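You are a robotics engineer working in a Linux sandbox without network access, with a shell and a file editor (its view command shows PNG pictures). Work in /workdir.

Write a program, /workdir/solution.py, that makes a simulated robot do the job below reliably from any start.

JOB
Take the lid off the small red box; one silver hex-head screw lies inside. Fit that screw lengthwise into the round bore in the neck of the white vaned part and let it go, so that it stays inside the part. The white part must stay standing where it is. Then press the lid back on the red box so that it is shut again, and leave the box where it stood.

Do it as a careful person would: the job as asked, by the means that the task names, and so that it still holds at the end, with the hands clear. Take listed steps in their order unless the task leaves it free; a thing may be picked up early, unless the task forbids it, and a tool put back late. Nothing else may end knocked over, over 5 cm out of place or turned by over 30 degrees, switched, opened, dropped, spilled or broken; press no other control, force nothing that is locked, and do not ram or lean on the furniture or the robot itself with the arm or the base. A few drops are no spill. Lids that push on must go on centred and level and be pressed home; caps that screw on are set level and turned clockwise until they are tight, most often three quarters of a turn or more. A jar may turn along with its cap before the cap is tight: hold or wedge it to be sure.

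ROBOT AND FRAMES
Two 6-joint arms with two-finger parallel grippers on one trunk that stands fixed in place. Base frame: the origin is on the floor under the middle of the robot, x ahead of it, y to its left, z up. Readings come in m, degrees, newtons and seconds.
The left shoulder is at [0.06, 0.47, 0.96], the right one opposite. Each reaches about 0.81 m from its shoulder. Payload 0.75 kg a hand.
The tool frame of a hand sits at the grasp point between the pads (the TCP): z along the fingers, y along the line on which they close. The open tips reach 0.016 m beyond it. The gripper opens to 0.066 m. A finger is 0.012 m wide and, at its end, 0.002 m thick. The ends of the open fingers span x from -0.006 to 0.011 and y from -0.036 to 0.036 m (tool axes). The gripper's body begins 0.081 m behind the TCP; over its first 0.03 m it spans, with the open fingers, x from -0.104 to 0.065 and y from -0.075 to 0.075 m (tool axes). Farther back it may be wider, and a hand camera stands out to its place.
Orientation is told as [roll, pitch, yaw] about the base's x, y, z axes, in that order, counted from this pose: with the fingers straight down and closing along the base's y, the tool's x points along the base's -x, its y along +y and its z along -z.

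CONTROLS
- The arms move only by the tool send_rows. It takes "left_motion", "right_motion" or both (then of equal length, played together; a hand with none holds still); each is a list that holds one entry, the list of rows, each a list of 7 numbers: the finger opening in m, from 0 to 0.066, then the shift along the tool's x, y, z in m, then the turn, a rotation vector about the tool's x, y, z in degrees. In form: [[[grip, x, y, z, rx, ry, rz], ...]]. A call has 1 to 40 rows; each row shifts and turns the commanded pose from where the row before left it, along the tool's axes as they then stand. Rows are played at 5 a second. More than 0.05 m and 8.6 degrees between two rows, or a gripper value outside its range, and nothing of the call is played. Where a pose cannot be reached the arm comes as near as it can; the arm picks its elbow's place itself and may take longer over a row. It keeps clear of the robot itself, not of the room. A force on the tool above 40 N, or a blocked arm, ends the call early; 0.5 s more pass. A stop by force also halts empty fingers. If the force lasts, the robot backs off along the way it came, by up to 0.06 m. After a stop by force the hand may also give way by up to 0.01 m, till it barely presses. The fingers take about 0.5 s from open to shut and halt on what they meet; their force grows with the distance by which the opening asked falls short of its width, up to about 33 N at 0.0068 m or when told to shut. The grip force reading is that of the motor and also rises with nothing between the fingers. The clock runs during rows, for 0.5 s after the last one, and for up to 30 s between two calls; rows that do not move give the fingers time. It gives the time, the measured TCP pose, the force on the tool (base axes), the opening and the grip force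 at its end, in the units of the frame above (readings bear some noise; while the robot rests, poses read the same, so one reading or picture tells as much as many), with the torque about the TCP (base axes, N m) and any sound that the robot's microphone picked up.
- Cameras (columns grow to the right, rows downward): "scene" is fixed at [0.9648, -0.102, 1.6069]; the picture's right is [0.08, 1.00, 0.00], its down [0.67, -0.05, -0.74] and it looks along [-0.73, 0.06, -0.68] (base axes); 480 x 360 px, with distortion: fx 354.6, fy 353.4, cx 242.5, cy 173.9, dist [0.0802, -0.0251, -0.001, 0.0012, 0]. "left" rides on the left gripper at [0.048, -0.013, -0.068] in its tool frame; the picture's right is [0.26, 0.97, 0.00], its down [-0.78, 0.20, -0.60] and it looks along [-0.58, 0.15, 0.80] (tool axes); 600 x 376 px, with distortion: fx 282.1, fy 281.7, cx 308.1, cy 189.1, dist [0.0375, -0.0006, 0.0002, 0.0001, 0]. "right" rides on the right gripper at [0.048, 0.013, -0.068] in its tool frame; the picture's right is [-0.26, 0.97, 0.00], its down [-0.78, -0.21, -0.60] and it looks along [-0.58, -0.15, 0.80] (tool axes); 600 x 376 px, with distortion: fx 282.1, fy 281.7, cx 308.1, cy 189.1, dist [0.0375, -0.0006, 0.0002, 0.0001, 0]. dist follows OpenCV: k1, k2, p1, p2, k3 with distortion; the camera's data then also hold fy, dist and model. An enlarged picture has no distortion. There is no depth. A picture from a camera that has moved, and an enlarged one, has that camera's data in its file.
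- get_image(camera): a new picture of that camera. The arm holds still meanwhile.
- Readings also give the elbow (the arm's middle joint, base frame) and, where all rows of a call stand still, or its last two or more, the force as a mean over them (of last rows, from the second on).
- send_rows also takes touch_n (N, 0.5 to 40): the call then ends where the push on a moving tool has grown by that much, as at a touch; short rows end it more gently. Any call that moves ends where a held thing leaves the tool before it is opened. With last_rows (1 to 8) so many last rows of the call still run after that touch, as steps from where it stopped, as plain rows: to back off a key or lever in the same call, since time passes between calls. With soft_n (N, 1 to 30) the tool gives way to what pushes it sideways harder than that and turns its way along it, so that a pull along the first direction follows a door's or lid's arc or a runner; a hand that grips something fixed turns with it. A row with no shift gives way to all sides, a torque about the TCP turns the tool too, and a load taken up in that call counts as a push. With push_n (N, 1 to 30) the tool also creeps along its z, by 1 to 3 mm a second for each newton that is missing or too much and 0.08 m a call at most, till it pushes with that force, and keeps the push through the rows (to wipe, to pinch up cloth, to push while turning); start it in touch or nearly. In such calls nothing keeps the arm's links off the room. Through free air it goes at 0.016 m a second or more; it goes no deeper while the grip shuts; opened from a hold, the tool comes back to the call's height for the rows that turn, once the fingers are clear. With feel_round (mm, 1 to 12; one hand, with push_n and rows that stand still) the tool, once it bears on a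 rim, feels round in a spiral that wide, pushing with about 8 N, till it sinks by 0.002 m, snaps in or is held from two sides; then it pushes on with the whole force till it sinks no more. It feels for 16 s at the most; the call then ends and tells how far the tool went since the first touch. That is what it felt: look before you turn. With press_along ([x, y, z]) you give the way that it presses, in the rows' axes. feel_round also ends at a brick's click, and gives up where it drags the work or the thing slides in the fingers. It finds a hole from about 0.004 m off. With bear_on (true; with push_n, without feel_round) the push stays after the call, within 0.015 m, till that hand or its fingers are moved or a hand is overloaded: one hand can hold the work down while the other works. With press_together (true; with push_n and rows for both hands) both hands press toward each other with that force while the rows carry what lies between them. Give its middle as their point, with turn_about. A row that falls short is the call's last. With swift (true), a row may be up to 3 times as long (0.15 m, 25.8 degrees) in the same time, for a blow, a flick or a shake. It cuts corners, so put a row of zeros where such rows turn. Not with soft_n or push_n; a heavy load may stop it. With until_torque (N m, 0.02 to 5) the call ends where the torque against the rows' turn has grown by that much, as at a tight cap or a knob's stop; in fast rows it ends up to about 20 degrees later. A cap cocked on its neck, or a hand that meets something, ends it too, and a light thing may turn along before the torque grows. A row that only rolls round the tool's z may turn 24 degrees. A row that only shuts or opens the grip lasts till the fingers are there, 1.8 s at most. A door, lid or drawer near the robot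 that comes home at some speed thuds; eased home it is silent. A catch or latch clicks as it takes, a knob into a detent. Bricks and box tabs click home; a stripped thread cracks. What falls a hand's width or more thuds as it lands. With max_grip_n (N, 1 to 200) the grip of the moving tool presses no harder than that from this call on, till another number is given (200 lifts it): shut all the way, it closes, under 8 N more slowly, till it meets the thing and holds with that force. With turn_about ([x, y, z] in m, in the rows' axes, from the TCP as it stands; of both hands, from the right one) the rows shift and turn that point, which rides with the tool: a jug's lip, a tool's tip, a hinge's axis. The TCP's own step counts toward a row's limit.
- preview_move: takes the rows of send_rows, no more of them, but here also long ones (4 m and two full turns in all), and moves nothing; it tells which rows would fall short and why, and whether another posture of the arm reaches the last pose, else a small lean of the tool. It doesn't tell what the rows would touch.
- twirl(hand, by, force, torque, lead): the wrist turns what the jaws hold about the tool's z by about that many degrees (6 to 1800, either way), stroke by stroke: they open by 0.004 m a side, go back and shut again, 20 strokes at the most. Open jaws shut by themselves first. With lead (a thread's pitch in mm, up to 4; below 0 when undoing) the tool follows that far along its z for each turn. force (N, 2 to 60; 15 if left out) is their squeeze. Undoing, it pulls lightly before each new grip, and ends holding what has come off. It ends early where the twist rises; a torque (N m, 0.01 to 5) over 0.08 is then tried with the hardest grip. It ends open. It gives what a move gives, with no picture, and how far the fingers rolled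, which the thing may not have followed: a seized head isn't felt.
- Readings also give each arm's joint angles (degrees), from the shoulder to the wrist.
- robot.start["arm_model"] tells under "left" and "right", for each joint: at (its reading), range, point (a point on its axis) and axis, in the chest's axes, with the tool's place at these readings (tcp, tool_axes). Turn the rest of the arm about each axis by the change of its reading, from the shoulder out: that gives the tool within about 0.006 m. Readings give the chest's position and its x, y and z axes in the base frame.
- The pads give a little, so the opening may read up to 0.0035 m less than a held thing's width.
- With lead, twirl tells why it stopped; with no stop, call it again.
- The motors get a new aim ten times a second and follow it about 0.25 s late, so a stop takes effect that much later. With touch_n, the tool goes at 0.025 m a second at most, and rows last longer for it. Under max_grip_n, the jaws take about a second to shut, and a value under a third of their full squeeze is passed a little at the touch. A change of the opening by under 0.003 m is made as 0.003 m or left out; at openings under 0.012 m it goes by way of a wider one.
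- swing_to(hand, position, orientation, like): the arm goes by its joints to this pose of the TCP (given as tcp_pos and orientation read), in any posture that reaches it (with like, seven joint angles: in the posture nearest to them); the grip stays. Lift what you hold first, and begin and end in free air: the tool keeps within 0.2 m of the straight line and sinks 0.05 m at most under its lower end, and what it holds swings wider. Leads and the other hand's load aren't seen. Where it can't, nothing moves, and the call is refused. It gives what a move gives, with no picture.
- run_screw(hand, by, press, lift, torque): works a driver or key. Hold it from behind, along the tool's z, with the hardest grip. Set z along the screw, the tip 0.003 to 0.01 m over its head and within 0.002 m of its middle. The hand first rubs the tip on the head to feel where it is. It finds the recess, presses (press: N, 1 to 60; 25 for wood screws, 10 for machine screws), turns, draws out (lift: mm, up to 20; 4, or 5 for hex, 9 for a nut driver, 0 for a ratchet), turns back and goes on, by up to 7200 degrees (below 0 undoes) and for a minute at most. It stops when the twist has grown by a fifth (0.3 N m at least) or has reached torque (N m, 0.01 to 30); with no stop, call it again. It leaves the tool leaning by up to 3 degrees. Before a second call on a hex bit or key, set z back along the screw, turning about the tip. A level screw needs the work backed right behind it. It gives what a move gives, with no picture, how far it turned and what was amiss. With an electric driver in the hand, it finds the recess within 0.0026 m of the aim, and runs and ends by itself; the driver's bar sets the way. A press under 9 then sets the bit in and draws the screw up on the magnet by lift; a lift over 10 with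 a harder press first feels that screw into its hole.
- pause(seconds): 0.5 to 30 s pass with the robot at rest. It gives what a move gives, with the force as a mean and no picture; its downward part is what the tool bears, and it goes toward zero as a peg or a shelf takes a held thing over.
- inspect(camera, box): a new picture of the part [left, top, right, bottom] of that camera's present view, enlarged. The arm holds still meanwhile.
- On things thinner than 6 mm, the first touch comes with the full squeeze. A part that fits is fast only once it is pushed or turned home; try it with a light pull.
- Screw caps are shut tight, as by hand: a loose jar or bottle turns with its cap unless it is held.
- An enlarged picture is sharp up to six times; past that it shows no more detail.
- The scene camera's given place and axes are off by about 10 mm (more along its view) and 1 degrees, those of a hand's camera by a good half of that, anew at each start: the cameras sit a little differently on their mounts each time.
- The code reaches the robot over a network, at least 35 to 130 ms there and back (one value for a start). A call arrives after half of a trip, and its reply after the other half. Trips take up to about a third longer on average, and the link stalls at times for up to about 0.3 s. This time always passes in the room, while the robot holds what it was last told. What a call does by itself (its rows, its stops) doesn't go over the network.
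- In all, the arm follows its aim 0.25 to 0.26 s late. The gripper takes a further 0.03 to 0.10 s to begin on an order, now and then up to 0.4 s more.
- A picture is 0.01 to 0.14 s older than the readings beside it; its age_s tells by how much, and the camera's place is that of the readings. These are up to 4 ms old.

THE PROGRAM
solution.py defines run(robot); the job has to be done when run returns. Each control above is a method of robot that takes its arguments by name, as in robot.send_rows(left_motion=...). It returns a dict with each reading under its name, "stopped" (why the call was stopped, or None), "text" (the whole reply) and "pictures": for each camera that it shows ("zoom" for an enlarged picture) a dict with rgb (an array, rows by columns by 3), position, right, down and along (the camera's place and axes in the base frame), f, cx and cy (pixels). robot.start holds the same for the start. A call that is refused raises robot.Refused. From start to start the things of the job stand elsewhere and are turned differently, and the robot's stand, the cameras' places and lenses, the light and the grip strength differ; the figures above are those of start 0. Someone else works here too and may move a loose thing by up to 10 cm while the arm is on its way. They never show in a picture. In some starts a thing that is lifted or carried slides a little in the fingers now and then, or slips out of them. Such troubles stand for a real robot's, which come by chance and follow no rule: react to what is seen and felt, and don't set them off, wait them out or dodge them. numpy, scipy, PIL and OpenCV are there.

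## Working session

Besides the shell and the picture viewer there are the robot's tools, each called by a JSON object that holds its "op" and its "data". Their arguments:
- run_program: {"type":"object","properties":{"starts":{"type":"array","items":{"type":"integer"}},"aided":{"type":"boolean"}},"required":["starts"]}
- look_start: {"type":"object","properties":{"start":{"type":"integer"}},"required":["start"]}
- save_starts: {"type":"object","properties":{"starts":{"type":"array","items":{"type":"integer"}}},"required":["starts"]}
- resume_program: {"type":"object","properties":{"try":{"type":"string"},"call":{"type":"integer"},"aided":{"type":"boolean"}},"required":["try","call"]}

Start 0 reads:
time_s: 0.0
left_tcp_pos: [0.2843, 0.2116, 1.1268]
left_orientation: [0.5, 0.4, 0.0]
left_contact_force: [-0.2, 0.8, -0.5]
left_wrist_torque: [0.02, 0.02, 0.01]
left_width: 0.066
left_grip_force: 0.1
left_joint angles: [49.1, -1.5, 0.0, 78.9, 0.0, 103.2, 49.0]
left_elbow: [0.094, 0.431, 1.2612]
right_tcp_pos: [0.3003, -0.4704, 1.1587]
right_orientation: [-0.2, 0.3, 0.1]
right_contact_force: [0.4, 0.4, 0.1]
right_wrist_torque: [-0.02, 0.0, -0.03]
right_width: 0.066
right_grip_force: 0.0
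right_joint angles: [0.0, -19.3, 0.0, 90.7, -0.2, 108.9, -0.2]
right_elbow: [0.0171, -0.47, 1.263]
chest position: [-0.0, 0.0, 0.9599]
chest axes: [[1.0, 0.0, 0.0], [0.0, 1.0, 0.0], [0.0, 0.0, 1.0]]
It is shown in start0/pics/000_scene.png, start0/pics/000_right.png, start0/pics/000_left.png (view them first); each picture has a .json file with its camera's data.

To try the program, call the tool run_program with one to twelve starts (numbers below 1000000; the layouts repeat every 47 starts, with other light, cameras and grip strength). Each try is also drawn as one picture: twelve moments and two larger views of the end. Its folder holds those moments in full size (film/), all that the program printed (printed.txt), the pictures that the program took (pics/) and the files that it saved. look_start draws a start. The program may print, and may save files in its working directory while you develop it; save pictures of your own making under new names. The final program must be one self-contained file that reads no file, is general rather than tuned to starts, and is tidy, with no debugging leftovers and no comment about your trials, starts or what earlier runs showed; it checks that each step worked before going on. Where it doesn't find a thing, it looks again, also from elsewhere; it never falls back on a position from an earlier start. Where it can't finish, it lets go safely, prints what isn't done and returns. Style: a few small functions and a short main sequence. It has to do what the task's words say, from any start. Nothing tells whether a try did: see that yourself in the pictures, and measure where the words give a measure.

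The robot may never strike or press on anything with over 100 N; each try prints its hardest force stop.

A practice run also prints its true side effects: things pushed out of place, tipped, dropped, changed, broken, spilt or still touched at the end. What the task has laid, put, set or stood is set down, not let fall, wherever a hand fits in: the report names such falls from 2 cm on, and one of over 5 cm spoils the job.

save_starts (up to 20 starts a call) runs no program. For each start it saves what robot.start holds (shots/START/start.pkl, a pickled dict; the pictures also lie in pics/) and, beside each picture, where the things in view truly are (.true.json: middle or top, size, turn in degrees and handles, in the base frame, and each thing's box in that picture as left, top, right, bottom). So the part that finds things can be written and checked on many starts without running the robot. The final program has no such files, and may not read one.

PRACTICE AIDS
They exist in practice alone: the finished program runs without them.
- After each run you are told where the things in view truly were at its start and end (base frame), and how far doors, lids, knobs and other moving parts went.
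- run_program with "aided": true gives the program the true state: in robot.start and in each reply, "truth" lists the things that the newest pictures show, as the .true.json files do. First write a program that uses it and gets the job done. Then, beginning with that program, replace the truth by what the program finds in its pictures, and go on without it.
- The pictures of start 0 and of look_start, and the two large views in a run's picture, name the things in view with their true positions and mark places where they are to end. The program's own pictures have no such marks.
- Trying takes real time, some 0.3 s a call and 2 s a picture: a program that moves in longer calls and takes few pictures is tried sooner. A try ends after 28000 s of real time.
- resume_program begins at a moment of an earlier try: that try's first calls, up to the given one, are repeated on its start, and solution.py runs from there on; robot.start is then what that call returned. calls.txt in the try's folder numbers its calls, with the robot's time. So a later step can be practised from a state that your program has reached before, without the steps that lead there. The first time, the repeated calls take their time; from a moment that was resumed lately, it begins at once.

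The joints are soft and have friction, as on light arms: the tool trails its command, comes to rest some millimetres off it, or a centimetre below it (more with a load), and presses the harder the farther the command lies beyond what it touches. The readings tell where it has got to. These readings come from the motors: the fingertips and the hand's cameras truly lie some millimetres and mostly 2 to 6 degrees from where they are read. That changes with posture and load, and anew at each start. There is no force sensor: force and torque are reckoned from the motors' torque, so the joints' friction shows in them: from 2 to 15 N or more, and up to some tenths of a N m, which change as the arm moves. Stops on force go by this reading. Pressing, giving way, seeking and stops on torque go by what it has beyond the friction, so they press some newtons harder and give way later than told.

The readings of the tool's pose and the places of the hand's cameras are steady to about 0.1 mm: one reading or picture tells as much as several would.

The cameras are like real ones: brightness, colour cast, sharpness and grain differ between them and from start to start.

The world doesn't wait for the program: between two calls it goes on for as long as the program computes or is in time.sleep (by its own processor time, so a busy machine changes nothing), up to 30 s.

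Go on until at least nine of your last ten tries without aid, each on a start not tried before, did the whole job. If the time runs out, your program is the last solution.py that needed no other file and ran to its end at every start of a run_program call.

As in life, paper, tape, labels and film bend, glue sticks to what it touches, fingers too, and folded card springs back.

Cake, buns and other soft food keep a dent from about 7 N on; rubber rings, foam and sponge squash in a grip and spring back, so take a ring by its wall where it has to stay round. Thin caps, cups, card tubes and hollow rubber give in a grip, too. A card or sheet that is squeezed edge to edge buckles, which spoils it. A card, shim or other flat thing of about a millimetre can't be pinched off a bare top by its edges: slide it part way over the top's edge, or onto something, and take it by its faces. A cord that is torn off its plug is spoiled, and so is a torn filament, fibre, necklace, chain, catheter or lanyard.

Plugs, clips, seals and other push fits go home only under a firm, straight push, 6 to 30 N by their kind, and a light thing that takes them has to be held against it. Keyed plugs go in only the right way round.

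```bash
cd /workdir; ls -laR . | head -50; cat start0/pics/*.json; nproc; free -g; python3 -V; pip list 2>/dev/null
```

```text
.:
total 16
drwxr-xr-x  4 agent agent 4096 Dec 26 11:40 .
drwxr-xr-x 22 root  root  4096 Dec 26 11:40 ..
drwxr-xr-x  2 agent agent 4096 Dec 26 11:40 pics
drwxr-xr-x  3 agent agent 4096 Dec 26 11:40 start0

./pics:
total 8
drwxr-xr-x 2 agent agent 4096 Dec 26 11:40 .
drwxr-xr-x 4 agent agent 4096 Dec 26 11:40 ..

./start0:
total 12
drwxr-xr-x 3 agent agent 4096 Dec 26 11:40 .
drwxr-xr-x 4 agent agent 4096 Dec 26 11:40 ..
drwxr-xr-x 2 agent agent 4096 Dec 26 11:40 pics

./start0/pics:
total 776
drwxr-xr-x 2 agent agent   4096 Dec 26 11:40 .
drwxr-xr-x 3 agent agent   4096 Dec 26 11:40 ..
-rw-r--r-- 1 agent agent    276 Jan  1  1970 000_left.json
-rw-r--r-- 1 agent agent 314475 Jan  1  1970 000_left.png
-rw-r--r-- 1 agent agent    279 Jan  1  1970 000_right.json
-rw-r--r-- 1 agent agent 239285 Jan  1  1970 000_right.png
-rw-r--r-- 1 agent agent    275 Jan  1  1970 000_scene.json
-rw-r--r-- 1 agent agent 213011 Jan  1  1970 000_scene.png
{"position": [0.2375, 0.1989, 1.1949], "right": [-0.2563, 0.9665, 0.0096], "down": [0.7793, 0.2008, 0.5936], "along": [0.5719, 0.1596, -0.8047], "f": 282.1, "cx": 308.1, "cy": 189.1, "fy": 281.7, "dist": [0.0375, -0.0006, 0.0002, 0.0001, 0], "model": "radial", "age_s": 0.048}{"position": [0.2527, -0.4577, 1.2278], "right": [0.2532, 0.9674, -0.0045], "down": [0.7793, -0.2012, 0.5935], "along": [0.5733, -0.1538, -0.8048], "f": 282.1, "cx": 308.1, "cy": 189.1, "fy": 281.7, "dist": [0.0375, -0.0006, 0.0002, 0.0001, 0], "model": "radial", "age_s": 0.027}{"position": [0.9648, -0.102, 1.6069], "right": [0.0804, 0.9968, 0.0], "down": [0.6745, -0.0544, -0.7363], "along": [-0.7339, 0.0592, -0.6767], "f": 354.6, "cx": 242.5,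 "cy": 173.9, "fy": 353.4, "dist": [0.0802, -0.0251, -0.001, 0.0012, 0], "model": "radial", "age_s": 0.023}2
               total        used        free      shared  buff/cache   available
Mem:               3           0           3           0           0           3
Swap:              0           0           0
Python 3.13.15
```

View /workdir/start0/pics/000_scene.png

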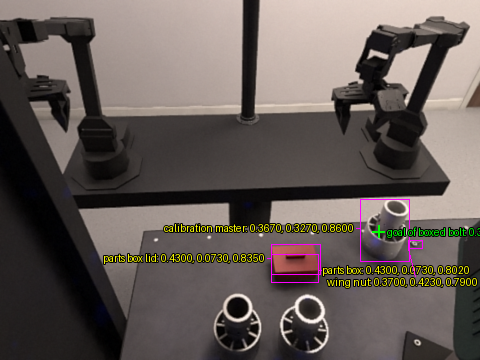

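View /workdir/start0/pics/000_right.png

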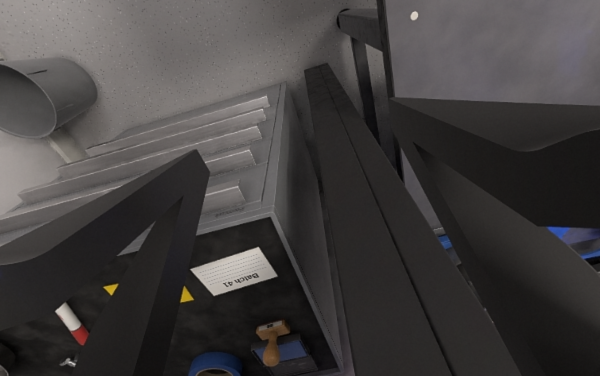

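View /workdir/start0/pics/000_left.png

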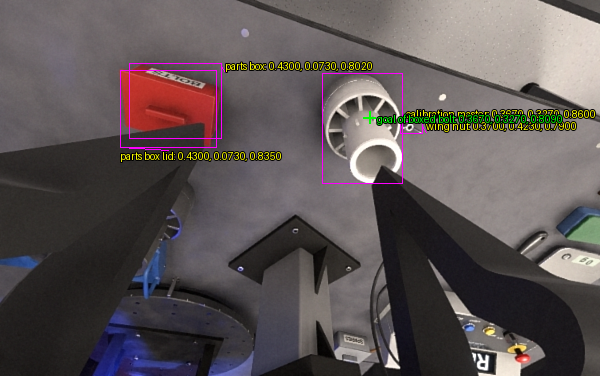

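{"op": "save_starts", "data": {"starts": [0,1,2,3,4,5,6,7,8,9,10,11,12,13,14,15,16,17,18,19]}}

```text
shots/0: start.pkl, pics/000_scene.true.json, pics/000_right.true.json, pics/000_left.true.json
shots/1: start.pkl, pics/000_scene.true.json, pics/000_right.true.json, pics/000_left.true.json
shots/2: start.pkl, pics/000_scene.true.json, pics/000_right.true.json, pics/000_left.true.json
shots/3: start.pkl, pics/000_scene.true.json, pics/000_right.true.json, pics/000_left.true.json
shots/4: start.pkl, pics/000_scene.true.json, pics/000_right.true.json, pics/000_left.true.json
shots/5: start.pkl, pics/000_scene.true.json, pics/000_right.true.json, pics/000_left.true.json
shots/6: start.pkl, pics/000_scene.true.json, pics/000_right.true.json, pics/000_left.true.json
shots/7: start.pkl, pics/000_scene.true.json, pics/000_right.true.json, pics/000_left.true.json
shots/8: start.pkl, pics/000_scene.true.json, pics/000_right.true.json, pics/000_left.true.json
shots/9: start.pkl, pics/000_scene.true.json, pics/000_right.true.json, pics/000_left.true.json
shots/10: start.pkl, pics/000_scene.true.json, pics/000_right.true.json, pics/000_left.true.json
shots/11: start.pkl, pics/000_scene.true.json, pics/000_right.true.json, pics/000_left.true.json
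shots/12: start.pkl, pics/000_scene.true.json, pics/000_right.true.json, pics/000_left.true.json
shots/13: start.pkl, pics/000_scene.true.json, pics/000_right.true.json, pics/000_left.true.json
shots/14: start.pkl, pics/000_scene.true.json, pics/000_right.true.json, pics/000_left.true.json
shots/15: start.pkl, pics/000_scene.true.json, pics/000_right.true.json, pics/000_left.true.json
shots/16: start.pkl, pics/000_scene.true.json, pics/000_right.true.json, pics/000_left.true.json
shots/17: start.pkl, pics/000_scene.true.json, pics/000_right.true.json, pics/000_left.true.json
shots/18: start.pkl, pics/000_scene.true.json, pics/000_right.true.json, pics/000_left.true.json
shots/19: start.pkl, pics/000_scene.true.json, pics/000_right.true.json, pics/000_left.true.json
```

```bash
cd /workdir; ls shots/0 shots/0/pics; cat shots/0/pics/*.true.json; python3 -c "
import pickle
d=pickle.load(open('shots/0/start.pkl','rb'))
for k,v in d.items():
    if k=='pictures':
        for c,p in v.items(): print(c,{a:(b if a!='rgb' else b.shape) for a,b in p.items()})
    else: print(k,repr(v))
"
```

```text
shots/0:
pics
start.pkl

shots/0/pics:
000_left.json
000_left.png
000_left.true.json
000_right.json
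000_right.png
000_right.true.json
000_scene.json
000_scene.png
000_scene.true.json
{"time_s": 0.0, "things": [{"name": "parts box", "centre": [0.43, 0.073, 0.802], "size": [0.11, 0.075, 0.045], "yaw": -90.0, "tilt": 0, "foot_top_z": [0.78, 0.825], "box": [129, 63, 221, 138]}, {"name": "calibration master", "centre": [0.367, 0.327, 0.86], "size": [0.1, 0.1, 0.16], "yaw": 79.0, "tilt": 0, "foot_top_z": [0.78, 0.94], "box": [322, 73, 402, 183]}, {"name": "parts box lid", "centre": [0.43, 0.073, 0.835], "size": [0.114, 0.079, 0.02], "yaw": -90.0, "tilt": 0, "foot_top_z": [0.825, 0.845], "box": [120, 70, 216, 147]}, {"name": "wing nut", "centre": [0.37, 0.423, 0.79], "size": [0.038, 0.012, 0.019], "yaw": -90.0, "tilt": 0, "foot_top_z": [0.78, 0.799], "box": [400, 121, 422, 133]}]}{"time_s": 0.0, "things": [{"name": "parts box", "centre": [0.43, 0.073, 0.802], "size": [0.11, 0.075, 0.045], "yaw": -90.0, "tilt": 0, "foot_top_z": [0.78, 0.825]}, {"name": "calibration master", "centre": [0.367, 0.327, 0.86], "size": [0.1, 0.1, 0.16], "yaw": 79.0, "tilt": 0, "foot_top_z": [0.78, 0.94]}, {"name": "parts box lid", "centre": [0.43, 0.073, 0.835], "size": [0.114, 0.079, 0.02], "yaw": -90.0, "tilt": 0, "foot_top_z": [0.825, 0.845]}, {"name": "wing nut", "centre": [0.37, 0.423, 0.79], "size": [0.038, 0.012, 0.019], "yaw": -90.0, "tilt": 0, "foot_top_z": [0.78, 0.799]}]}{"time_s": 0.0, "things": [{"name": "parts box", "centre": [0.43, 0.073, 0.802], "size": [0.11, 0.075, 0.045], "yaw": -90.0, "tilt": 0, "foot_top_z": [0.78, 0.825], "box": [271, 254, 318, 282]}, {"name": "calibration master", "centre": [0.367, 0.327, 0.86], "size": [0.1, 0.1, 0.16], "yaw": 79.0, "tilt": 0, "foot_top_z": [0.78, 0.94], "box": [360, 199, 409, 261]}, {"name": "parts box lid", "centre": [0.43, 0.073, 0.835], "size":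 [0.114, 0.079, 0.02], "yaw": -90.0, "tilt": 0, "foot_top_z": [0.825, 0.845], "box": [271, 244, 320, 274]}, {"name": "wing nut", "centre": [0.37, 0.423, 0.79], "size": [0.038, 0.012, 0.019], "yaw": -90.0, "tilt": 0, "foot_top_z": [0.78, 0.799], "box": [408, 240, 422, 248]}]}stopped None
text 'time_s: 0.0\nleft_tcp_pos: [0.2843, 0.2116, 1.1268]\nleft_orientation: [0.5, 0.4, 0.0]\nleft_contact_force: [-0.2, 0.8, -0.5]\nleft_wrist_torque: [0.02, 0.02, 0.01]\nleft_width: 0.066\nleft_grip_force: 0.1\nleft_joint angles: [49.1, -1.5, 0.0, 78.9, 0.0, 103.2, 49.0]\nleft_elbow: [0.094, 0.431, 1.2612]\nright_tcp_pos: [0.3003, -0.4704, 1.1587]\nright_orientation: [-0.2, 0.3, 0.1]\nright_contact_force: [0.4, 0.4, 0.1]\nright_wrist_torque: [-0.02, 0.0, -0.03]\nright_width: 0.066\nright_grip_force: 0.0\nright_joint angles: [0.0, -19.3, 0.0, 90.7, -0.2, 108.9, -0.2]\nright_elbow: [0.0171, -0.47, 1.263]\nchest position: [-0.0, 0.0, 0.9599]\nchest axes: [[1.0, 0.0, 0.0], [0.0, 1.0, 0.0], [0.0, 0.0, 1.0]]'
time_s 0.0
left_tcp_pos [0.2843, 0.2116, 1.1268]
left_orientation [0.5, 0.4, 0.0]
left_contact_force [-0.2, 0.8, -0.5]
left_wrist_torque [0.02, 0.02, 0.01]
left_width 0.066
left_grip_force 0.1
left_joint angles [49.1, -1.5, 0.0, 78.9, 0.0, 103.2, 49.0]
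left_elbow [0.094, 0.431, 1.2612]
right_tcp_pos [0.3003, -0.4704, 1.1587]
right_orientation [-0.2, 0.3, 0.1]
right_contact_force [0.4, 0.4, 0.1]
right_wrist_torque [-0.02, 0.0, -0.03]
right_width 0.066
right_grip_force 0.0
right_joint angles [0.0, -19.3, 0.0, 90.7, -0.2, 108.9, -0.2]
right_elbow [0.0171, -0.47, 1.263]
chest position [-0.0, 0.0, 0.9599]
chest axes [[1.0, 0.0, 0.0], [0.0, 1.0, 0.0], [0.0, 0.0, 1.0]]
scene {'position': array([ 0.9648, -0.102 ,  1.6069]), 'right': array([0.0804, 0.9968, 0.    ]), 'down': array([ 0.6745, -0.0544, -0.7363]), 'along': array([-0.7339,  0.0592, -0.6767]), 'f': 354.6, 'cx': 242.5, 'cy': 173.9, 'fy': 353.4, 'dist': array([ 0.0802, -0.0251, -0.001 ,  0.0012,  0.    ]), 'model': 'radial', 'age_s': 0.023, 'rgb': (360, 480, 3)}
right {'position': array([ 0.2527, -0.4577,  1.2278]), 'right': array([ 0.2532,  0.9674, -0.0045]), 'down': array([ 0.7793, -0.2012,  0.5935]), 'along': array([ 0.5733, -0.1538, -0.8048]), 'f': 282.1, 'cx': 308.1, 'cy': 189.1, 'fy': 281.7, 'dist': array([ 0.0375, -0.0006,  0.0002,  0.0001,  0.    ]), 'model': 'radial', 'age_s': 0.027, 'rgb': (376, 600, 3)}
left {'position': array([0.2375, 0.1989, 1.1949]), 'right': array([-0.2563,  0.9665,  0.0096]), 'down': array([0.7793, 0.2008, 0.5936]), 'along': array([ 0.5719,  0.1596, -0.8047]), 'f': 282.1, 'cx': 308.1, 'cy': 189.1, 'fy': 281.7, 'dist': array([ 0.0375, -0.0006,  0.0002,  0.0001,  0.    ]), 'model': 'radial', 'age_s': 0.048, 'rgb': (376, 600, 3)}
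arm_model {'left': {'at': [49.06, -1.5, 0.0, 78.94, -0.02, 103.21, 48.97], 'range': [[-175.0, 175.0], [-104.0, 70.0], [0.0, 0.0], [2.0, 178.0], [-175.0, 175.0], [-105.0, 126.0], [-175.0, 175.0]], 'point': [[0.06, 0.47, -0.048], [0.06, 0.47, 0.0], [0.06, 0.47, 0.0], [0.0939, 0.431, 0.3015], [0.2218, 0.2835, 0.3449], [0.2858, 0.2097, 0.3667], [0.285, 0.2107, 0.2619]], 'axis': [[0.0, 0.0, -1.0], [0.7554, 0.6553, 0.0], [0.0, 0.0, 0.0], [0.7554, 0.6553, 0.0], [-0.6396, 0.7373, -0.2174], [0.7554, 0.6553, 0.0003], [0.0072, -0.0088, 0.9999]], 'slides': [False, False, False, False, False, False, False], 'tcp': [0.2844, 0.2115, 0.1669], 'tool_axes': [[-1.0, 0.0008, 0.0065], [0.0008, 1.0, 0.0088], [-0.0064, 0.0088, -0.9999]]}, 'right': {'at': [0.03, -19.28, 0.0, 90.68, -0.18, 108.94, -0.17], 'range': [[-175.0, 175.0], [-104.0, 70.0], [0.0, 0.0], [2.0, 178.0], [-175.0, 175.0], [-105.0, 126.0], [-175.0, 175.0]], 'point': [[0.06, -0.47, -0.0481], [0.06, -0.47, 0.0], [0.06, -0.47, 0.0], [0.0172, -0.47, 0.3028], [0.2067, -0.4699, 0.3666], [0.3015, -0.4699, 0.3985], [0.3009, -0.4702, 0.2938]], 'axis': [[0.0, 0.0, 1.0], [-0.0005, 1.0, 0.0], [0.0, 0.0, 0.0], [-0.0005, 1.0, 0.0], [0.9478, 0.0005, 0.3189], [0.0004, 1.0, -0.0029], [-0.0059, -0.0029, -1.0]], 'slides': [False, False, False, False, False, False, False], 'tcp': [0.3004, -0.4705, 0.1988], 'tool_axes': [[-1.0, -0.0018, 0.0052], [-0.0018, 1.0, -0.0029], [-0.0052, -0.0029, -1.0]]}}
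```

{"op": "save_starts", "data": {"starts": [20,21,22,23,24,25,26,27,28,29,30,31,32,33,34,35,36,37,38,39]}}

```text
shots/20: start.pkl, pics/000_scene.true.json, pics/000_right.true.json, pics/000_left.true.json
shots/21: start.pkl, pics/000_scene.true.json, pics/000_right.true.json, pics/000_left.true.json
shots/22: start.pkl, pics/000_scene.true.json, pics/000_right.true.json, pics/000_left.true.json
shots/23: start.pkl, pics/000_scene.true.json, pics/000_right.true.json, pics/000_left.true.json
shots/24: start.pkl, pics/000_scene.true.json, pics/000_right.true.json, pics/000_left.true.json
shots/25: start.pkl, pics/000_scene.true.json, pics/000_right.true.json, pics/000_left.true.json
shots/26: start.pkl, pics/000_scene.true.json, pics/000_right.true.json, pics/000_left.true.json
shots/27: start.pkl, pics/000_scene.true.json, pics/000_right.true.json, pics/000_left.true.json
shots/28: start.pkl, pics/000_scene.true.json, pics/000_right.true.json, pics/000_left.true.json
shots/29: start.pkl, pics/000_scene.true.json, pics/000_right.true.json, pics/000_left.true.json
shots/30: start.pkl, pics/000_scene.true.json, pics/000_right.true.json, pics/000_left.true.json
shots/31: start.pkl, pics/000_scene.true.json, pics/000_right.true.json, pics/000_left.true.json
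shots/32: start.pkl, pics/000_scene.true.json, pics/000_right.true.json, pics/000_left.true.json
shots/33: start.pkl, pics/000_scene.true.json, pics/000_right.true.json, pics/000_left.true.json
shots/34: start.pkl, pics/000_scene.true.json, pics/000_right.true.json, pics/000_left.true.json
shots/35: start.pkl, pics/000_scene.true.json, pics/000_right.true.json, pics/000_left.true.json
shots/36: start.pkl, pics/000_scene.true.json, pics/000_right.true.json, pics/000_left.true.json
shots/37: start.pkl, pics/000_scene.true.json, pics/000_right.true.json, pics/000_left.true.json
shots/38: start.pkl, pics/000_scene.true.json, pics/000_right.true.json, pics/000_left.true.json
shots/39: start.pkl, pics/000_scene.true.json, pics/000_right.true.json, pics/000_left.true.json
```

{"op": "save_starts", "data": {"starts": [40,41,42,43,44,45,46,47,48,49,50,51,52,53,54,55,56,57,58,59]}}

```text
shots/40: start.pkl, pics/000_scene.true.json, pics/000_right.true.json, pics/000_left.true.json
shots/41: start.pkl, pics/000_scene.true.json, pics/000_right.true.json, pics/000_left.true.json
shots/42: start.pkl, pics/000_scene.true.json, pics/000_right.true.json, pics/000_left.true.json
shots/43: start.pkl, pics/000_scene.true.json, pics/000_right.true.json, pics/000_left.true.json
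shots/44: start.pkl, pics/000_scene.true.json, pics/000_right.true.json, pics/000_left.true.json
shots/45: start.pkl, pics/000_scene.true.json, pics/000_right.true.json, pics/000_left.true.json
shots/46: start.pkl, pics/000_scene.true.json, pics/000_right.true.json, pics/000_left.true.json
shots/47: start.pkl, pics/000_scene.true.json, pics/000_right.true.json, pics/000_left.true.json
shots/48: start.pkl, pics/000_scene.true.json, pics/000_right.true.json, pics/000_left.true.json
shots/49: start.pkl, pics/000_scene.true.json, pics/000_right.true.json, pics/000_left.true.json
shots/50: start.pkl, pics/000_scene.true.json, pics/000_right.true.json, pics/000_left.true.json
shots/51: start.pkl, pics/000_scene.true.json, pics/000_right.true.json, pics/000_left.true.json
shots/52: start.pkl, pics/000_scene.true.json, pics/000_right.true.json, pics/000_left.true.json
shots/53: start.pkl, pics/000_scene.true.json, pics/000_right.true.json, pics/000_left.true.json
shots/54: start.pkl, pics/000_scene.true.json, pics/000_right.true.json, pics/000_left.true.json
shots/55: start.pkl, pics/000_scene.true.json, pics/000_right.true.json, pics/000_left.true.json
shots/56: start.pkl, pics/000_scene.true.json, pics/000_right.true.json, pics/000_left.true.json
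shots/57: start.pkl, pics/000_scene.true.json, pics/000_right.true.json, pics/000_left.true.json
shots/58: start.pkl, pics/000_scene.true.json, pics/000_right.true.json, pics/000_left.true.json
shots/59: start.pkl, pics/000_scene.true.json, pics/000_right.true.json, pics/000_left.true.json
```

```bash
cd /workdir; mkdir -p dev; python3 -c "
import pickle,json,numpy as np
for s in range(60):
    d=pickle.load(open(f'shots/{s}/start.pkl','rb'))
    t=json.load(open(f'shots/{s}/pics/000_scene.true.json'))['things']
    print(s, d['left_tcp_pos'],d['right_tcp_pos'],d['chest position'], d['pictures']['scene']['position'])
    for x in t:
        if x['name']!='parts box lid' or s<3: print('     ',x['name'],x['centre'],x['size'],x['yaw'],x['foot_top_z'],x.get('box'))
" | head -330
python3 -c "
import cv2,numpy as np
for k in range(3):
    ims=[cv2.imread(f'shots/{s}/pics/000_scene.png') for s in range(16*k,16*k+16)]
    for i,im in enumerate(ims): cv2.putText(im,str(16*k+i),(5,20),0,0.7,(0,255,255),2)
    cv2.imwrite(f'dev/scenes{k}.png',np.vstack([np.hstack(ims[4*r:4*r+4]) for r in range(4)]))
"
```

```text
0 [0.2843, 0.2116, 1.1268] [0.3003, -0.4704, 1.1587] [-0.0, 0.0, 0.9599] [ 0.9648 -0.102   1.6069]
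      parts box [0.43, 0.073, 0.802] [0.11, 0.075, 0.045] -90.0 [0.78, 0.825] [271, 254, 318, 282]
      calibration master [0.367, 0.327, 0.86] [0.1, 0.1, 0.16] 79.0 [0.78, 0.94] [360, 199, 409, 261]
      parts box lid [0.43, 0.073, 0.835] [0.114, 0.079, 0.02] -90.0 [0.825, 0.845] [271, 244, 320, 274]
      wing nut [0.37, 0.423, 0.79] [0.038, 0.012, 0.019] -90.0 [0.78, 0.799] [408, 240, 422, 248]
1 [0.2729, 0.0992, 1.1258] [0.2572, -0.1337, 1.1266] [0.0001, 0.0, 0.9601] [0.7937 0.1662 1.5582]
      parts box [0.38, -0.11, 0.802] [0.11, 0.075, 0.045] -90.0 [0.78, 0.825] [118, 256, 192, 300]
      calibration master [0.433, 0.131, 0.86] [0.1, 0.1, 0.16] 160.0 [0.78, 0.94] [253, 271, 320, 362]
      parts box lid [0.38, -0.11, 0.835] [0.114, 0.079, 0.02] -90.0 [0.825, 0.845] [114, 236, 193, 290]
      wing nut [0.32, 0.24, 0.79] [0.038, 0.012, 0.019] -90.0 [0.78, 0.799] [350, 287, 372, 300]
      swirler casting [0.56, -0.135, 0.86] [0.1, 0.1, 0.16] 170.0 [0.78, 0.94] [47, 305, 130, 364]
      swirler casting [0.57, 0.005, 0.86] [0.1, 0.1, 0.16] -170.0 [0.78, 0.94] [145, 338, 205, 362]
2 [0.3904, 0.4092, 1.1264] [0.3005, -0.4704, 1.1583] [-0.0001, 0.0002, 0.9599] [ 0.1408 -0.5471  1.73  ]
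      parts box [0.43, 0.11, 0.802] [0.11, 0.075, 0.045] -90.0 [0.78, 0.825] [259, 265, 306, 308]
      calibration master [0.466, 0.252, 0.86] [0.1, 0.1, 0.16] -6.0 [0.78, 0.94] [256, 185, 298, 253]Traceback (most recent call last):
  File "<string>", line 8, in <module>
    if x['name']!='parts box lid' or s<3: print('     ',x['name'],x['centre'],x['size'],x['yaw'],x['foot_top_z'],x.get('box'))
                                                                              ~^^^^^^^^
KeyError: 'size'
```

View /workdir/dev/scenes0.png

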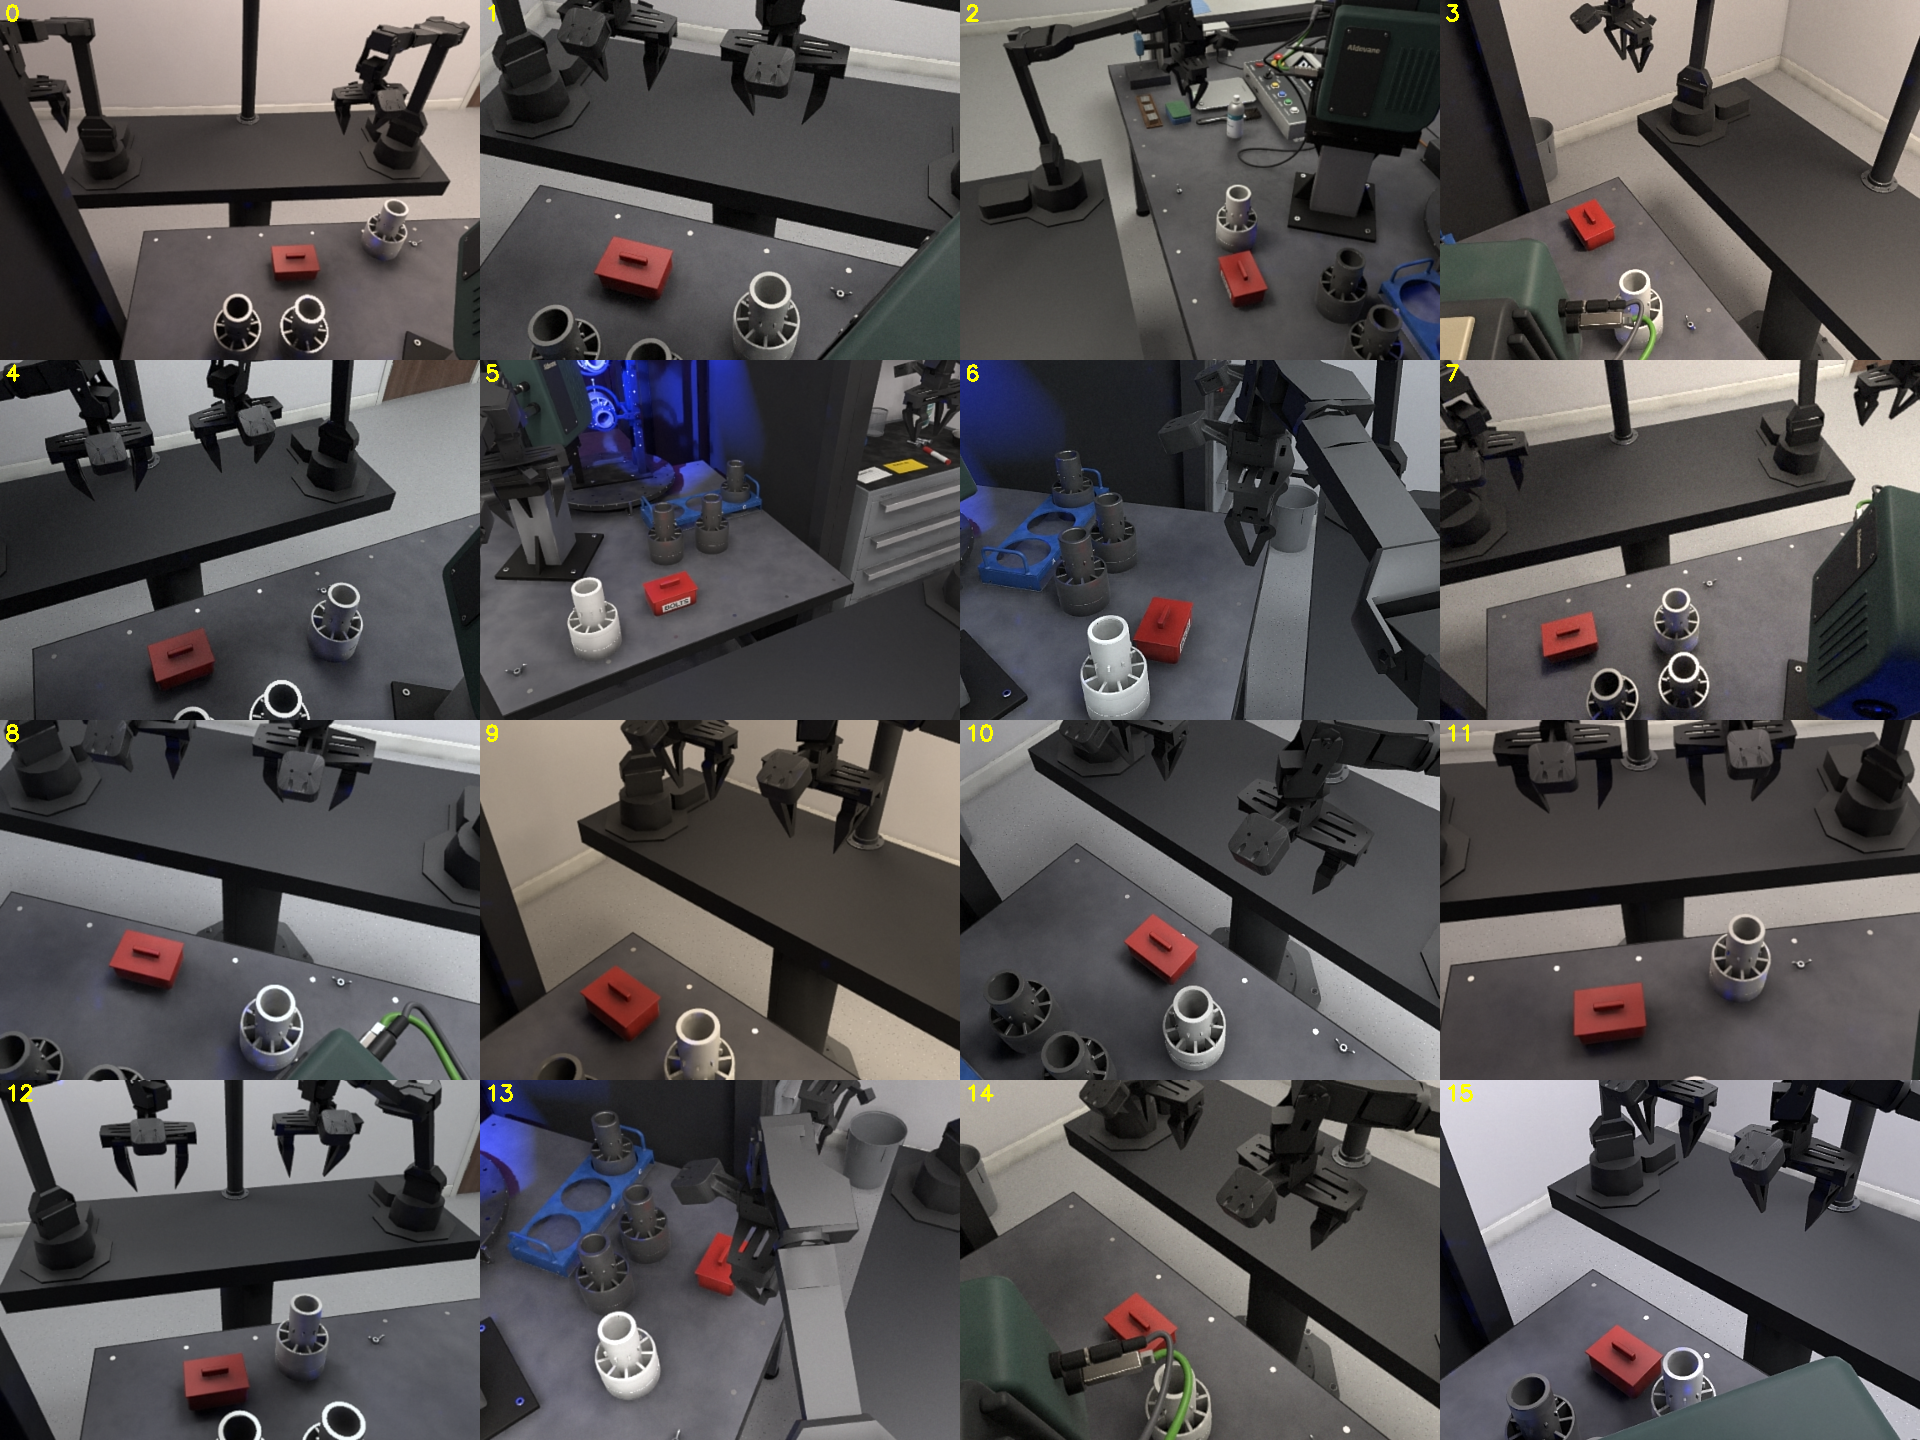

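```bash
cd /workdir; python3 -c "
import pickle,json,numpy as np
names={}
for s in range(60):
    d=pickle.load(open(f'shots/{s}/start.pkl','rb'))
    t=[]
    for c in ['scene','left','right']:
        t+=json.load(open(f'shots/{s}/pics/000_{c}.true.json'))['things']
    seen={}
    for x in t:
        seen[(x['name'],tuple(x.get('centre',x.get('top',[0]))))]=x
        names.setdefault(x['name'],x)
    out=f'{s} L{np.round(d[\"left_tcp_pos\"],2)} R{np.round(d[\"right_tcp_pos\"],2)} '
    for (n,c),x in sorted(seen.items()):
        if n in('parts box','calibration master','wing nut','swirler casting'): out+=f'| {n[:3]} {c[:2]} '+(str(x.get('yaw'))+' '+str(x.get('foot_top_z',[0])[0]) if n=='parts box' else '')
    print(out)
for n,x in names.items(): print(x)
"
```

```text
0 L[0.28 0.21 1.13] R[ 0.3  -0.47  1.16] | cal (0.367, 0.327) | par (0.43, 0.073) -90.0 0.78| win (0.37, 0.423) 
1 L[0.27 0.1  1.13] R[ 0.26 -0.13  1.13] | cal (0.433, 0.131) | par (0.38, -0.11) -90.0 0.78| swi (0.56, -0.135) | swi (0.57, 0.005) | win (0.32, 0.24) 
2 L[0.39 0.41 1.13] R[ 0.3  -0.47  1.16] | cal (0.466, 0.252) | par (0.43, 0.11) -90.0 0.78| win (0.37, 0.46) 
3 L[0.3  0.47 1.17] R[ 0.31 -0.36  1.18] | cal (0.512, 0.006) | par (0.48, -0.289) -90.0 0.78
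4 L[0.27 0.12 1.13] R[ 0.27 -0.11  1.13] | cal (0.486, 0.24) | par (0.43, -0.064) -90.0 0.78| swi (0.61, -0.085) | win (0.37, 0.286) 
5 L[0.37 0.37 1.13] R[ 0.3  -0.47  1.16] | cal (0.376, 0.307) | par (0.43, 0.116) -90.0 0.78| win (0.37, 0.466) 
6 L[0.26 0.12 1.13] R[ 0.27 -0.11  1.13] | cal (0.465, 0.121) | par (0.43, -0.024) -90.0 0.78| swi (0.62, -0.095) | win (0.37, 0.326) 
7 L[0.3  0.47 1.16] R[ 0.29 -0.3   1.16] | cal (0.48, -0.02) | par (0.43, -0.253) -90.0 0.78
8 L[0.26 0.12 1.13] R[ 0.27 -0.11  1.13] | cal (0.499, 0.147) | par (0.42, -0.1) -90.0 0.78| win (0.36, 0.25) 
9 L[0.27 0.11 1.13] R[ 0.27 -0.11  1.13] | cal (0.503, 0.1) | par (0.48, -0.099) -90.0 0.78| win (0.42, 0.251) 
10 L[0.3  0.19 1.13] R[ 0.27 -0.1   1.13] | cal (0.457, 0.15) | par (0.372, 0.0) -90.0 0.78| swi (0.61, -0.085) | swi (0.62, 0.055) | win (0.312, 0.35) 
11 L[0.27 0.11 1.13] R[ 0.26 -0.12  1.13] | cal (0.378, 0.124) | par (0.43, -0.105) -90.0 0.78| swi (0.61, -0.135) | win (0.37, 0.245) 
12 L[0.29 0.06 1.13] R[ 0.28 -0.22  1.13] | cal (0.442, 0.026) | par (0.48, -0.15) -90.0 0.78| win (0.42, 0.2) 
13 L[0.28 0.08 1.13] R[ 0.29 -0.2   1.13] | cal (0.496, 0.136) | par (0.43, -0.134) -90.0 0.78| swi (0.61, -0.135) | swi (0.62, 0.005) | win (0.37, 0.216) 
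14 L[0.3  0.18 1.13] R[ 0.28 -0.08  1.12] | cal (0.494, 0.152) | par (0.43, -0.016) -90.0 0.78| swi (0.61, -0.185) | swi (0.62, -0.045) | win (0.37, 0.334) 
15 L[0.27 0.1  1.13] R[ 0.26 -0.13  1.15] | cal (0.446, 0.051) | par (0.43, -0.094) -90.0 0.78| swi (0.62, 0.055) | win (0.37, 0.256) 
16 L[0.26 0.13 1.13] R[ 0.27 -0.1   1.13] | cal (0.537, 0.125) | par (0.43, -0.062) -90.0 0.78| swi (0.61, -0.185) | swi (0.62, -0.045) | win (0.37, 0.288) 
17 L[0.28 0.09 1.13] R[ 0.3  -0.19  1.13] | cal (0.332, 0.146) | par (0.43, -0.092) -90.0 0.78| swi (0.61, -0.085) | swi (0.62, 0.055) | win (0.37, 0.258) 
18 L[0.3  0.19 1.13] R[ 0.28 -0.06  1.13] | cal (0.422, 0.201) | par (0.43, 0.057) -90.0 0.78| swi (0.61, -0.185) | swi (0.62, -0.045) | win (0.37, 0.407) 
19 L[0.3  0.47 1.16] R[ 0.28 -0.21  1.15] | cal (0.476, 0.05) | par (0.43, -0.167) -90.0 0.78
20 L[0.28 0.07 1.13] R[ 0.26 -0.13  1.13] | cal (0.377, 0.101) | par (0.38, -0.098) -90.0 0.78| swi (0.56, -0.135) | swi (0.57, 0.005) | win (0.32, 0.252) 
21 L[0.26 0.13 1.13] R[ 0.27 -0.09  1.13] | cal (0.477, 0.222) | par (0.41, -0.05) -90.0 0.78| swi (0.56, -0.135) | swi (0.57, 0.005) | win (0.35, 0.3) 
22 L[0.4  0.47 1.12] R[ 0.31 -0.29  1.13] | cal (0.481, 0.093) | par (0.43, -0.214) -90.0 0.78| swi (0.61, -0.135) 
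23 L[0.27 0.12 1.13] R[ 0.27 -0.11  1.13] | cal (0.475, 0.225) | par (0.448, -0.05) -90.0 0.78| win (0.388, 0.3) 
24 L[0.29 0.21 1.13] R[ 0.28 -0.08  1.13] | cal (0.42, 0.24) | par (0.43, -0.004) -90.0 0.78| swi (0.61, -0.135) | swi (0.62, 0.005) | win (0.37, 0.346) 
25 L[0.4  0.47 1.12] R[ 0.3  -0.29  1.13] | cal (0.409, -0.034) | par (0.38, -0.237) -90.0 0.78| swi (0.56, -0.135) 
26 L[0.28 0.08 1.13] R[ 0.3  -0.19  1.13] | cal (0.461, 0.049) | par (0.43, -0.123) -90.0 0.78| swi (0.61, -0.085) | swi (0.62, 0.055) | win (0.37, 0.227) 
27 L[0.27 0.09 1.13] R[ 0.26 -0.13  1.13] | cal (0.43, 0.162) | par (0.545, -0.05) -90.0 0.78
28 L[0.29 0.2  1.13] R[ 0.28 -0.06  1.13] | cal (0.49, 0.269) | par (0.43, 0.035) -90.0 0.78| swi (0.61, -0.135) | swi (0.62, 0.005) | win (0.37, 0.385) 
29 L[0.28 0.08 1.13] R[ 0.27 -0.1   1.13] | cal (0.519, 0.121) | par (0.431, -0.05) -90.0 0.78| win (0.371, 0.3) 
30 L[0.27 0.1  1.13] R[ 0.26 -0.12  1.13] | cal (0.475, 0.125) | par (0.43, -0.097) -90.0 0.78| win (0.37, 0.253) 
31 L[0.26 0.13 1.16] R[ 0.29 -0.06  1.13] | cal (0.46, 0.187) | par (0.48, 0.027) -90.0 0.78
32 L[0.26 0.12 1.13] R[ 0.31 -0.17  1.13] | cal (0.333, 0.167) | par (0.38, -0.087) -90.0 0.78| swi (0.56, -0.085) | swi (0.57, 0.055) | win (0.32, 0.263) 
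33 L[0.3  0.47 1.16] R[ 0.27 -0.32  1.15] | cal (0.375, -0.003) | par (0.43, -0.234) -90.0 0.78
34 L[0.4  0.47 1.12] R[ 0.31 -0.16  1.13] | cal (0.469, 0.104) | par (0.43, -0.141) -90.0 0.78| swi (0.61, -0.135) | swi (0.62, 0.005) 
35 L[0.3  0.47 1.16] R[ 0.29 -0.2   1.16] | cal (0.513, 0.076) | par (0.43, -0.133) -90.0 0.78| swi (0.61, -0.185) 
36 L[0.28 0.09 1.13] R[ 0.27 -0.11  1.13] | cal (0.467, 0.152) | par (0.48, -0.106) -90.0 0.78| win (0.42, 0.244) 
37 L[0.27 0.11 1.13] R[ 0.26 -0.13  1.13] | cal (0.446, 0.108) | par (0.43, -0.082) -90.0 0.78| swi (0.62, 0.055) | win (0.37, 0.268) 
38 L[0.34 0.37 1.13] R[ 0.3  -0.47  1.16] | cal (0.435, 0.383) | par (0.38, 0.081) -90.0 0.78| win (0.32, 0.431) 
39 L[0.28 0.07 1.13] R[ 0.29 -0.21  1.16] | cal (0.325, 0.11) | par (0.38, -0.125) -90.0 0.78| swi (0.56, -0.135) | swi (0.57, 0.005) | win (0.32, 0.225) 
40 L[0.27 0.1  1.13] R[ 0.27 -0.11  1.13] | cal (0.404, 0.184) | par (0.48, -0.065) -90.0 0.78| win (0.42, 0.285) 
41 L[0.33 0.26 1.13] R[ 0.3  -0.47  1.16] | cal (0.353, 0.188) | par (0.43, 0.052) -90.0 0.78| win (0.37, 0.402) 
42 L[0.4  0.47 1.12] R[ 0.35 -0.41  1.13] | cal (0.438, -0.062) | par (0.43, -0.223) -90.0 0.78
43 L[0.29 0.05 1.12] R[ 0.27 -0.22  1.15] | cal (0.403, -0.046) | par (0.43, -0.172) -90.0 0.78| swi (0.62, 0.005) | win (0.37, 0.178) 
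44 L[0.27 0.09 1.13] R[ 0.31 -0.17  1.13] | cal (0.385, 0.061) | par (0.38, -0.102) -90.0 0.78| swi (0.56, -0.085) | swi (0.57, 0.055) | win (0.32, 0.248) 
45 L[0.3  0.47 1.16] R[ 0.27 -0.23  1.15] | cal (0.398, 0.034) | par (0.43, -0.22) -90.0 0.78
46 L[0.27 0.1  1.13] R[ 0.26 -0.13  1.15] | cal (0.422, 0.069) | par (0.414, -0.1) -90.0 0.78| swi (0.56, -0.185) | swi (0.57, -0.045) | win (0.354, 0.25) 
47 L[0.27 0.23 1.16] R[ 0.29 -0.04  1.13] | cal (0.367, 0.327) | par (0.43, 0.073) -90.0 0.78| swi (0.61, -0.085) | swi (0.62, 0.055) | win (0.37, 0.423) 
48 L[0.27 0.11 1.13] R[ 0.3  -0.19  1.13] | cal (0.433, 0.131) | par (0.38, -0.11) -90.0 0.78| swi (0.56, -0.135) | swi (0.57, 0.005) | win (0.32, 0.24) 
49 L[0.31 0.28 1.17] R[ 0.3  -0.47  1.16] | cal (0.466, 0.252) | par (0.43, 0.11) -90.0 0.78| win (0.37, 0.46) 
50 L[0.4  0.47 1.12] R[ 0.37 -0.38  1.13] | cal (0.512, 0.006) | par (0.48, -0.289) -90.0 0.78| swi (0.66, -0.185) 
51 L[0.27 0.11 1.13] R[ 0.27 -0.12  1.13] | cal (0.486, 0.24) | par (0.43, -0.064) -90.0 0.78| swi (0.61, -0.085) | swi (0.62, 0.055) | win (0.37, 0.286) 
52 L[0.32 0.27 1.13] R[ 0.3  -0.47  1.16] | cal (0.376, 0.307) | par (0.43, 0.116) -90.0 0.78| win (0.37, 0.466) 
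53 L[0.27 0.11 1.13] R[ 0.26 -0.13  1.13] | cal (0.465, 0.121) | par (0.43, -0.024) -90.0 0.78| win (0.37, 0.326) 
54 L[0.4  0.47 1.12] R[ 0.32 -0.37  1.13] | cal (0.48, -0.02) | par (0.43, -0.253) -90.0 0.78| swi (0.61, -0.185) 
55 L[0.28 0.09 1.13] R[ 0.27 -0.11  1.13] | cal (0.499, 0.147) | par (0.42, -0.1) -90.0 0.78| win (0.36, 0.25) 
56 L[0.28 0.08 1.13] R[ 0.31 -0.17  1.13] | cal (0.503, 0.1) | par (0.48, -0.099) -90.0 0.78| win (0.42, 0.251) 
57 L[0.3  0.18 1.13] R[ 0.27 -0.1   1.13] | cal (0.457, 0.15) | par (0.372, 0.0) -90.0 0.78| swi (0.61, -0.085) | swi (0.62, 0.055) | win (0.312, 0.35) 
58 L[0.27 0.11 1.13] R[ 0.31 -0.18  1.13] | cal (0.378, 0.124) | par (0.43, -0.105) -90.0 0.78| swi (0.61, -0.135) | win (0.37, 0.245) 
59 L[0.29 0.05 1.13] R[ 0.28 -0.21  1.17] | cal (0.442, 0.026) | par (0.48, -0.15) -90.0 0.78| win (0.42, 0.2) 
{'name': 'parts box', 'centre': [0.43, 0.073, 0.802], 'size': [0.11, 0.075, 0.045], 'yaw': -90.0, 'tilt': 0, 'foot_top_z': [0.78, 0.825], 'box': [271, 254, 318, 282]}
{'name': 'calibration master', 'centre': [0.367, 0.327, 0.86], 'size': [0.1, 0.1, 0.16], 'yaw': 79.0, 'tilt': 0, 'foot_top_z': [0.78, 0.94], 'box': [360, 199, 409, 261]}
{'name': 'parts box lid', 'centre': [0.43, 0.073, 0.835], 'size': [0.114, 0.079, 0.02], 'yaw': -90.0, 'tilt': 0, 'foot_top_z': [0.825, 0.845], 'box': [271, 244, 320, 274]}
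{'name': 'wing nut', 'centre': [0.37, 0.423, 0.79], 'size': [0.038, 0.012, 0.019], 'yaw': -90.0, 'tilt': 0, 'foot_top_z': [0.78, 0.799], 'box': [408, 240, 422, 248]}
{'name': 'swirler casting', 'centre': [0.56, -0.135, 0.86], 'size': [0.1, 0.1, 0.16], 'yaw': 170.0, 'tilt': 0, 'foot_top_z': [0.78, 0.94], 'box': [47, 305, 130, 364]}
{'name': 'green data cable', 'centre': [0.604, 0.341, 1.241], 'corners': [[0.661, 0.385, 1.274], [0.661, 0.385, 1.274], [0.56, 0.306, 1.228], [0.574, 0.291, 1.227]], 'top_z': 1.274, 'box': [318, 23, 353, 71]}
{'name': 'data plug', 'centre': [0.6, 0.276, 1.226], 'size': [0.014, 0.014, 0.06], 'yaw': -120.0, 'tilt': 89, 'foot_top_z': [1.218, 1.235], 'box': [329, 66, 358, 77]}
{'name': 'grey trigger cable', 'centre': [0.604, 0.332, 1.27], 'corners': [[0.65, 0.366, 1.287], [0.65, 0.366, 1.287], [0.568, 0.306, 1.269], [0.582, 0.297, 1.269]], 'top_z': 1.287, 'box': [325, 21, 353, 50]}
{'name': 'black link cable', 'centre': [0.657, 0.439, 1.161], 'corners': [[0.734, 0.43, 1.207], [0.653, 0.471, 1.15], [0.616, 0.439, 1.131], [0.639, 0.384, 1.152]], 'top_z': 1.208, 'box': [314, 37, 367, 77]}
{'name': 'trigger plug', 'centre': [0.609, 0.281, 1.268], 'size': [0.013, 0.013, 0.064], 'yaw': -120.0, 'tilt': 89, 'foot_top_z': [1.26, 1.277], 'box': [334, 45, 365, 56]}
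{'name': 'camera box data socket', 'centre': [0.629, 0.259, 1.226], 'moves': 'slides', 'axis': [-0.87, 0.5, 0.02], 'now': -0.0, 'shut_open': [0.0, 0.0], 'box': [356, 66, 365, 79]}
{'name': 'camera box trigger socket', 'centre': [0.637, 0.265, 1.268], 'moves': 'slides', 'axis': [-0.87, 0.5, 0.02], 'now': 0.0, 'shut_open': [0.0, 0.0], 'box': [364, 47, 369, 57]}
{'name': 'black scanner lead', 'centre': [0.712, 0.497, 0.937], 'corners': [[0.878, 0.555, 0.863], [0.878, 0.651, 0.907], [0.588, 0.573, 0.79], [0.565, 0.4, 1.195]], 'top_z': 1.263, 'box': [278, 23, 356, 168]}
{'name': 'spray can button', 'centre': [0.605, 0.665, 0.927], 'handles': [[0.605, 0.665, 0.934]], 'moves': 'slides', 'axis': [0.0, 0.0, -1.0], 'now': -0.0, 'shut_open': [0.0, 0.004], 'box': [273, 95, 279, 101]}
{'name': 'scanner box', 'centre': [0.755, 0.292, 1.23], 'size': [0.246, 0.29, 0.326], 'yaw': -120.0, 'tilt': 9, 'foot_top_z': [1.047, 1.414], 'box': [335, -18, 500, 133]}
{'name': 'matting spray can', 'centre': [0.605, 0.665, 0.848], 'size': [0.05, 0.05, 0.136], 'yaw': -90.0, 'tilt': 0, 'foot_top_z': [0.78, 0.916], 'box': [267, 100, 284, 141]}
{'name': 'batch card', 'centre': [0.6, -0.67, 0.891], 'size': [0.127, 0.076, 0.002], 'yaw': -85.0, 'tilt': 0, 'foot_top_z': [0.89, 0.892], 'box': [378, 107, 412, 124]}
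{'name': 'gauge block', 'centre': [0.42, 0.77, 0.794], 'size': [0.035, 0.03, 0.02], 'yaw': -85.0, 'tilt': 0, 'foot_top_z': [0.784, 0.804]}
```

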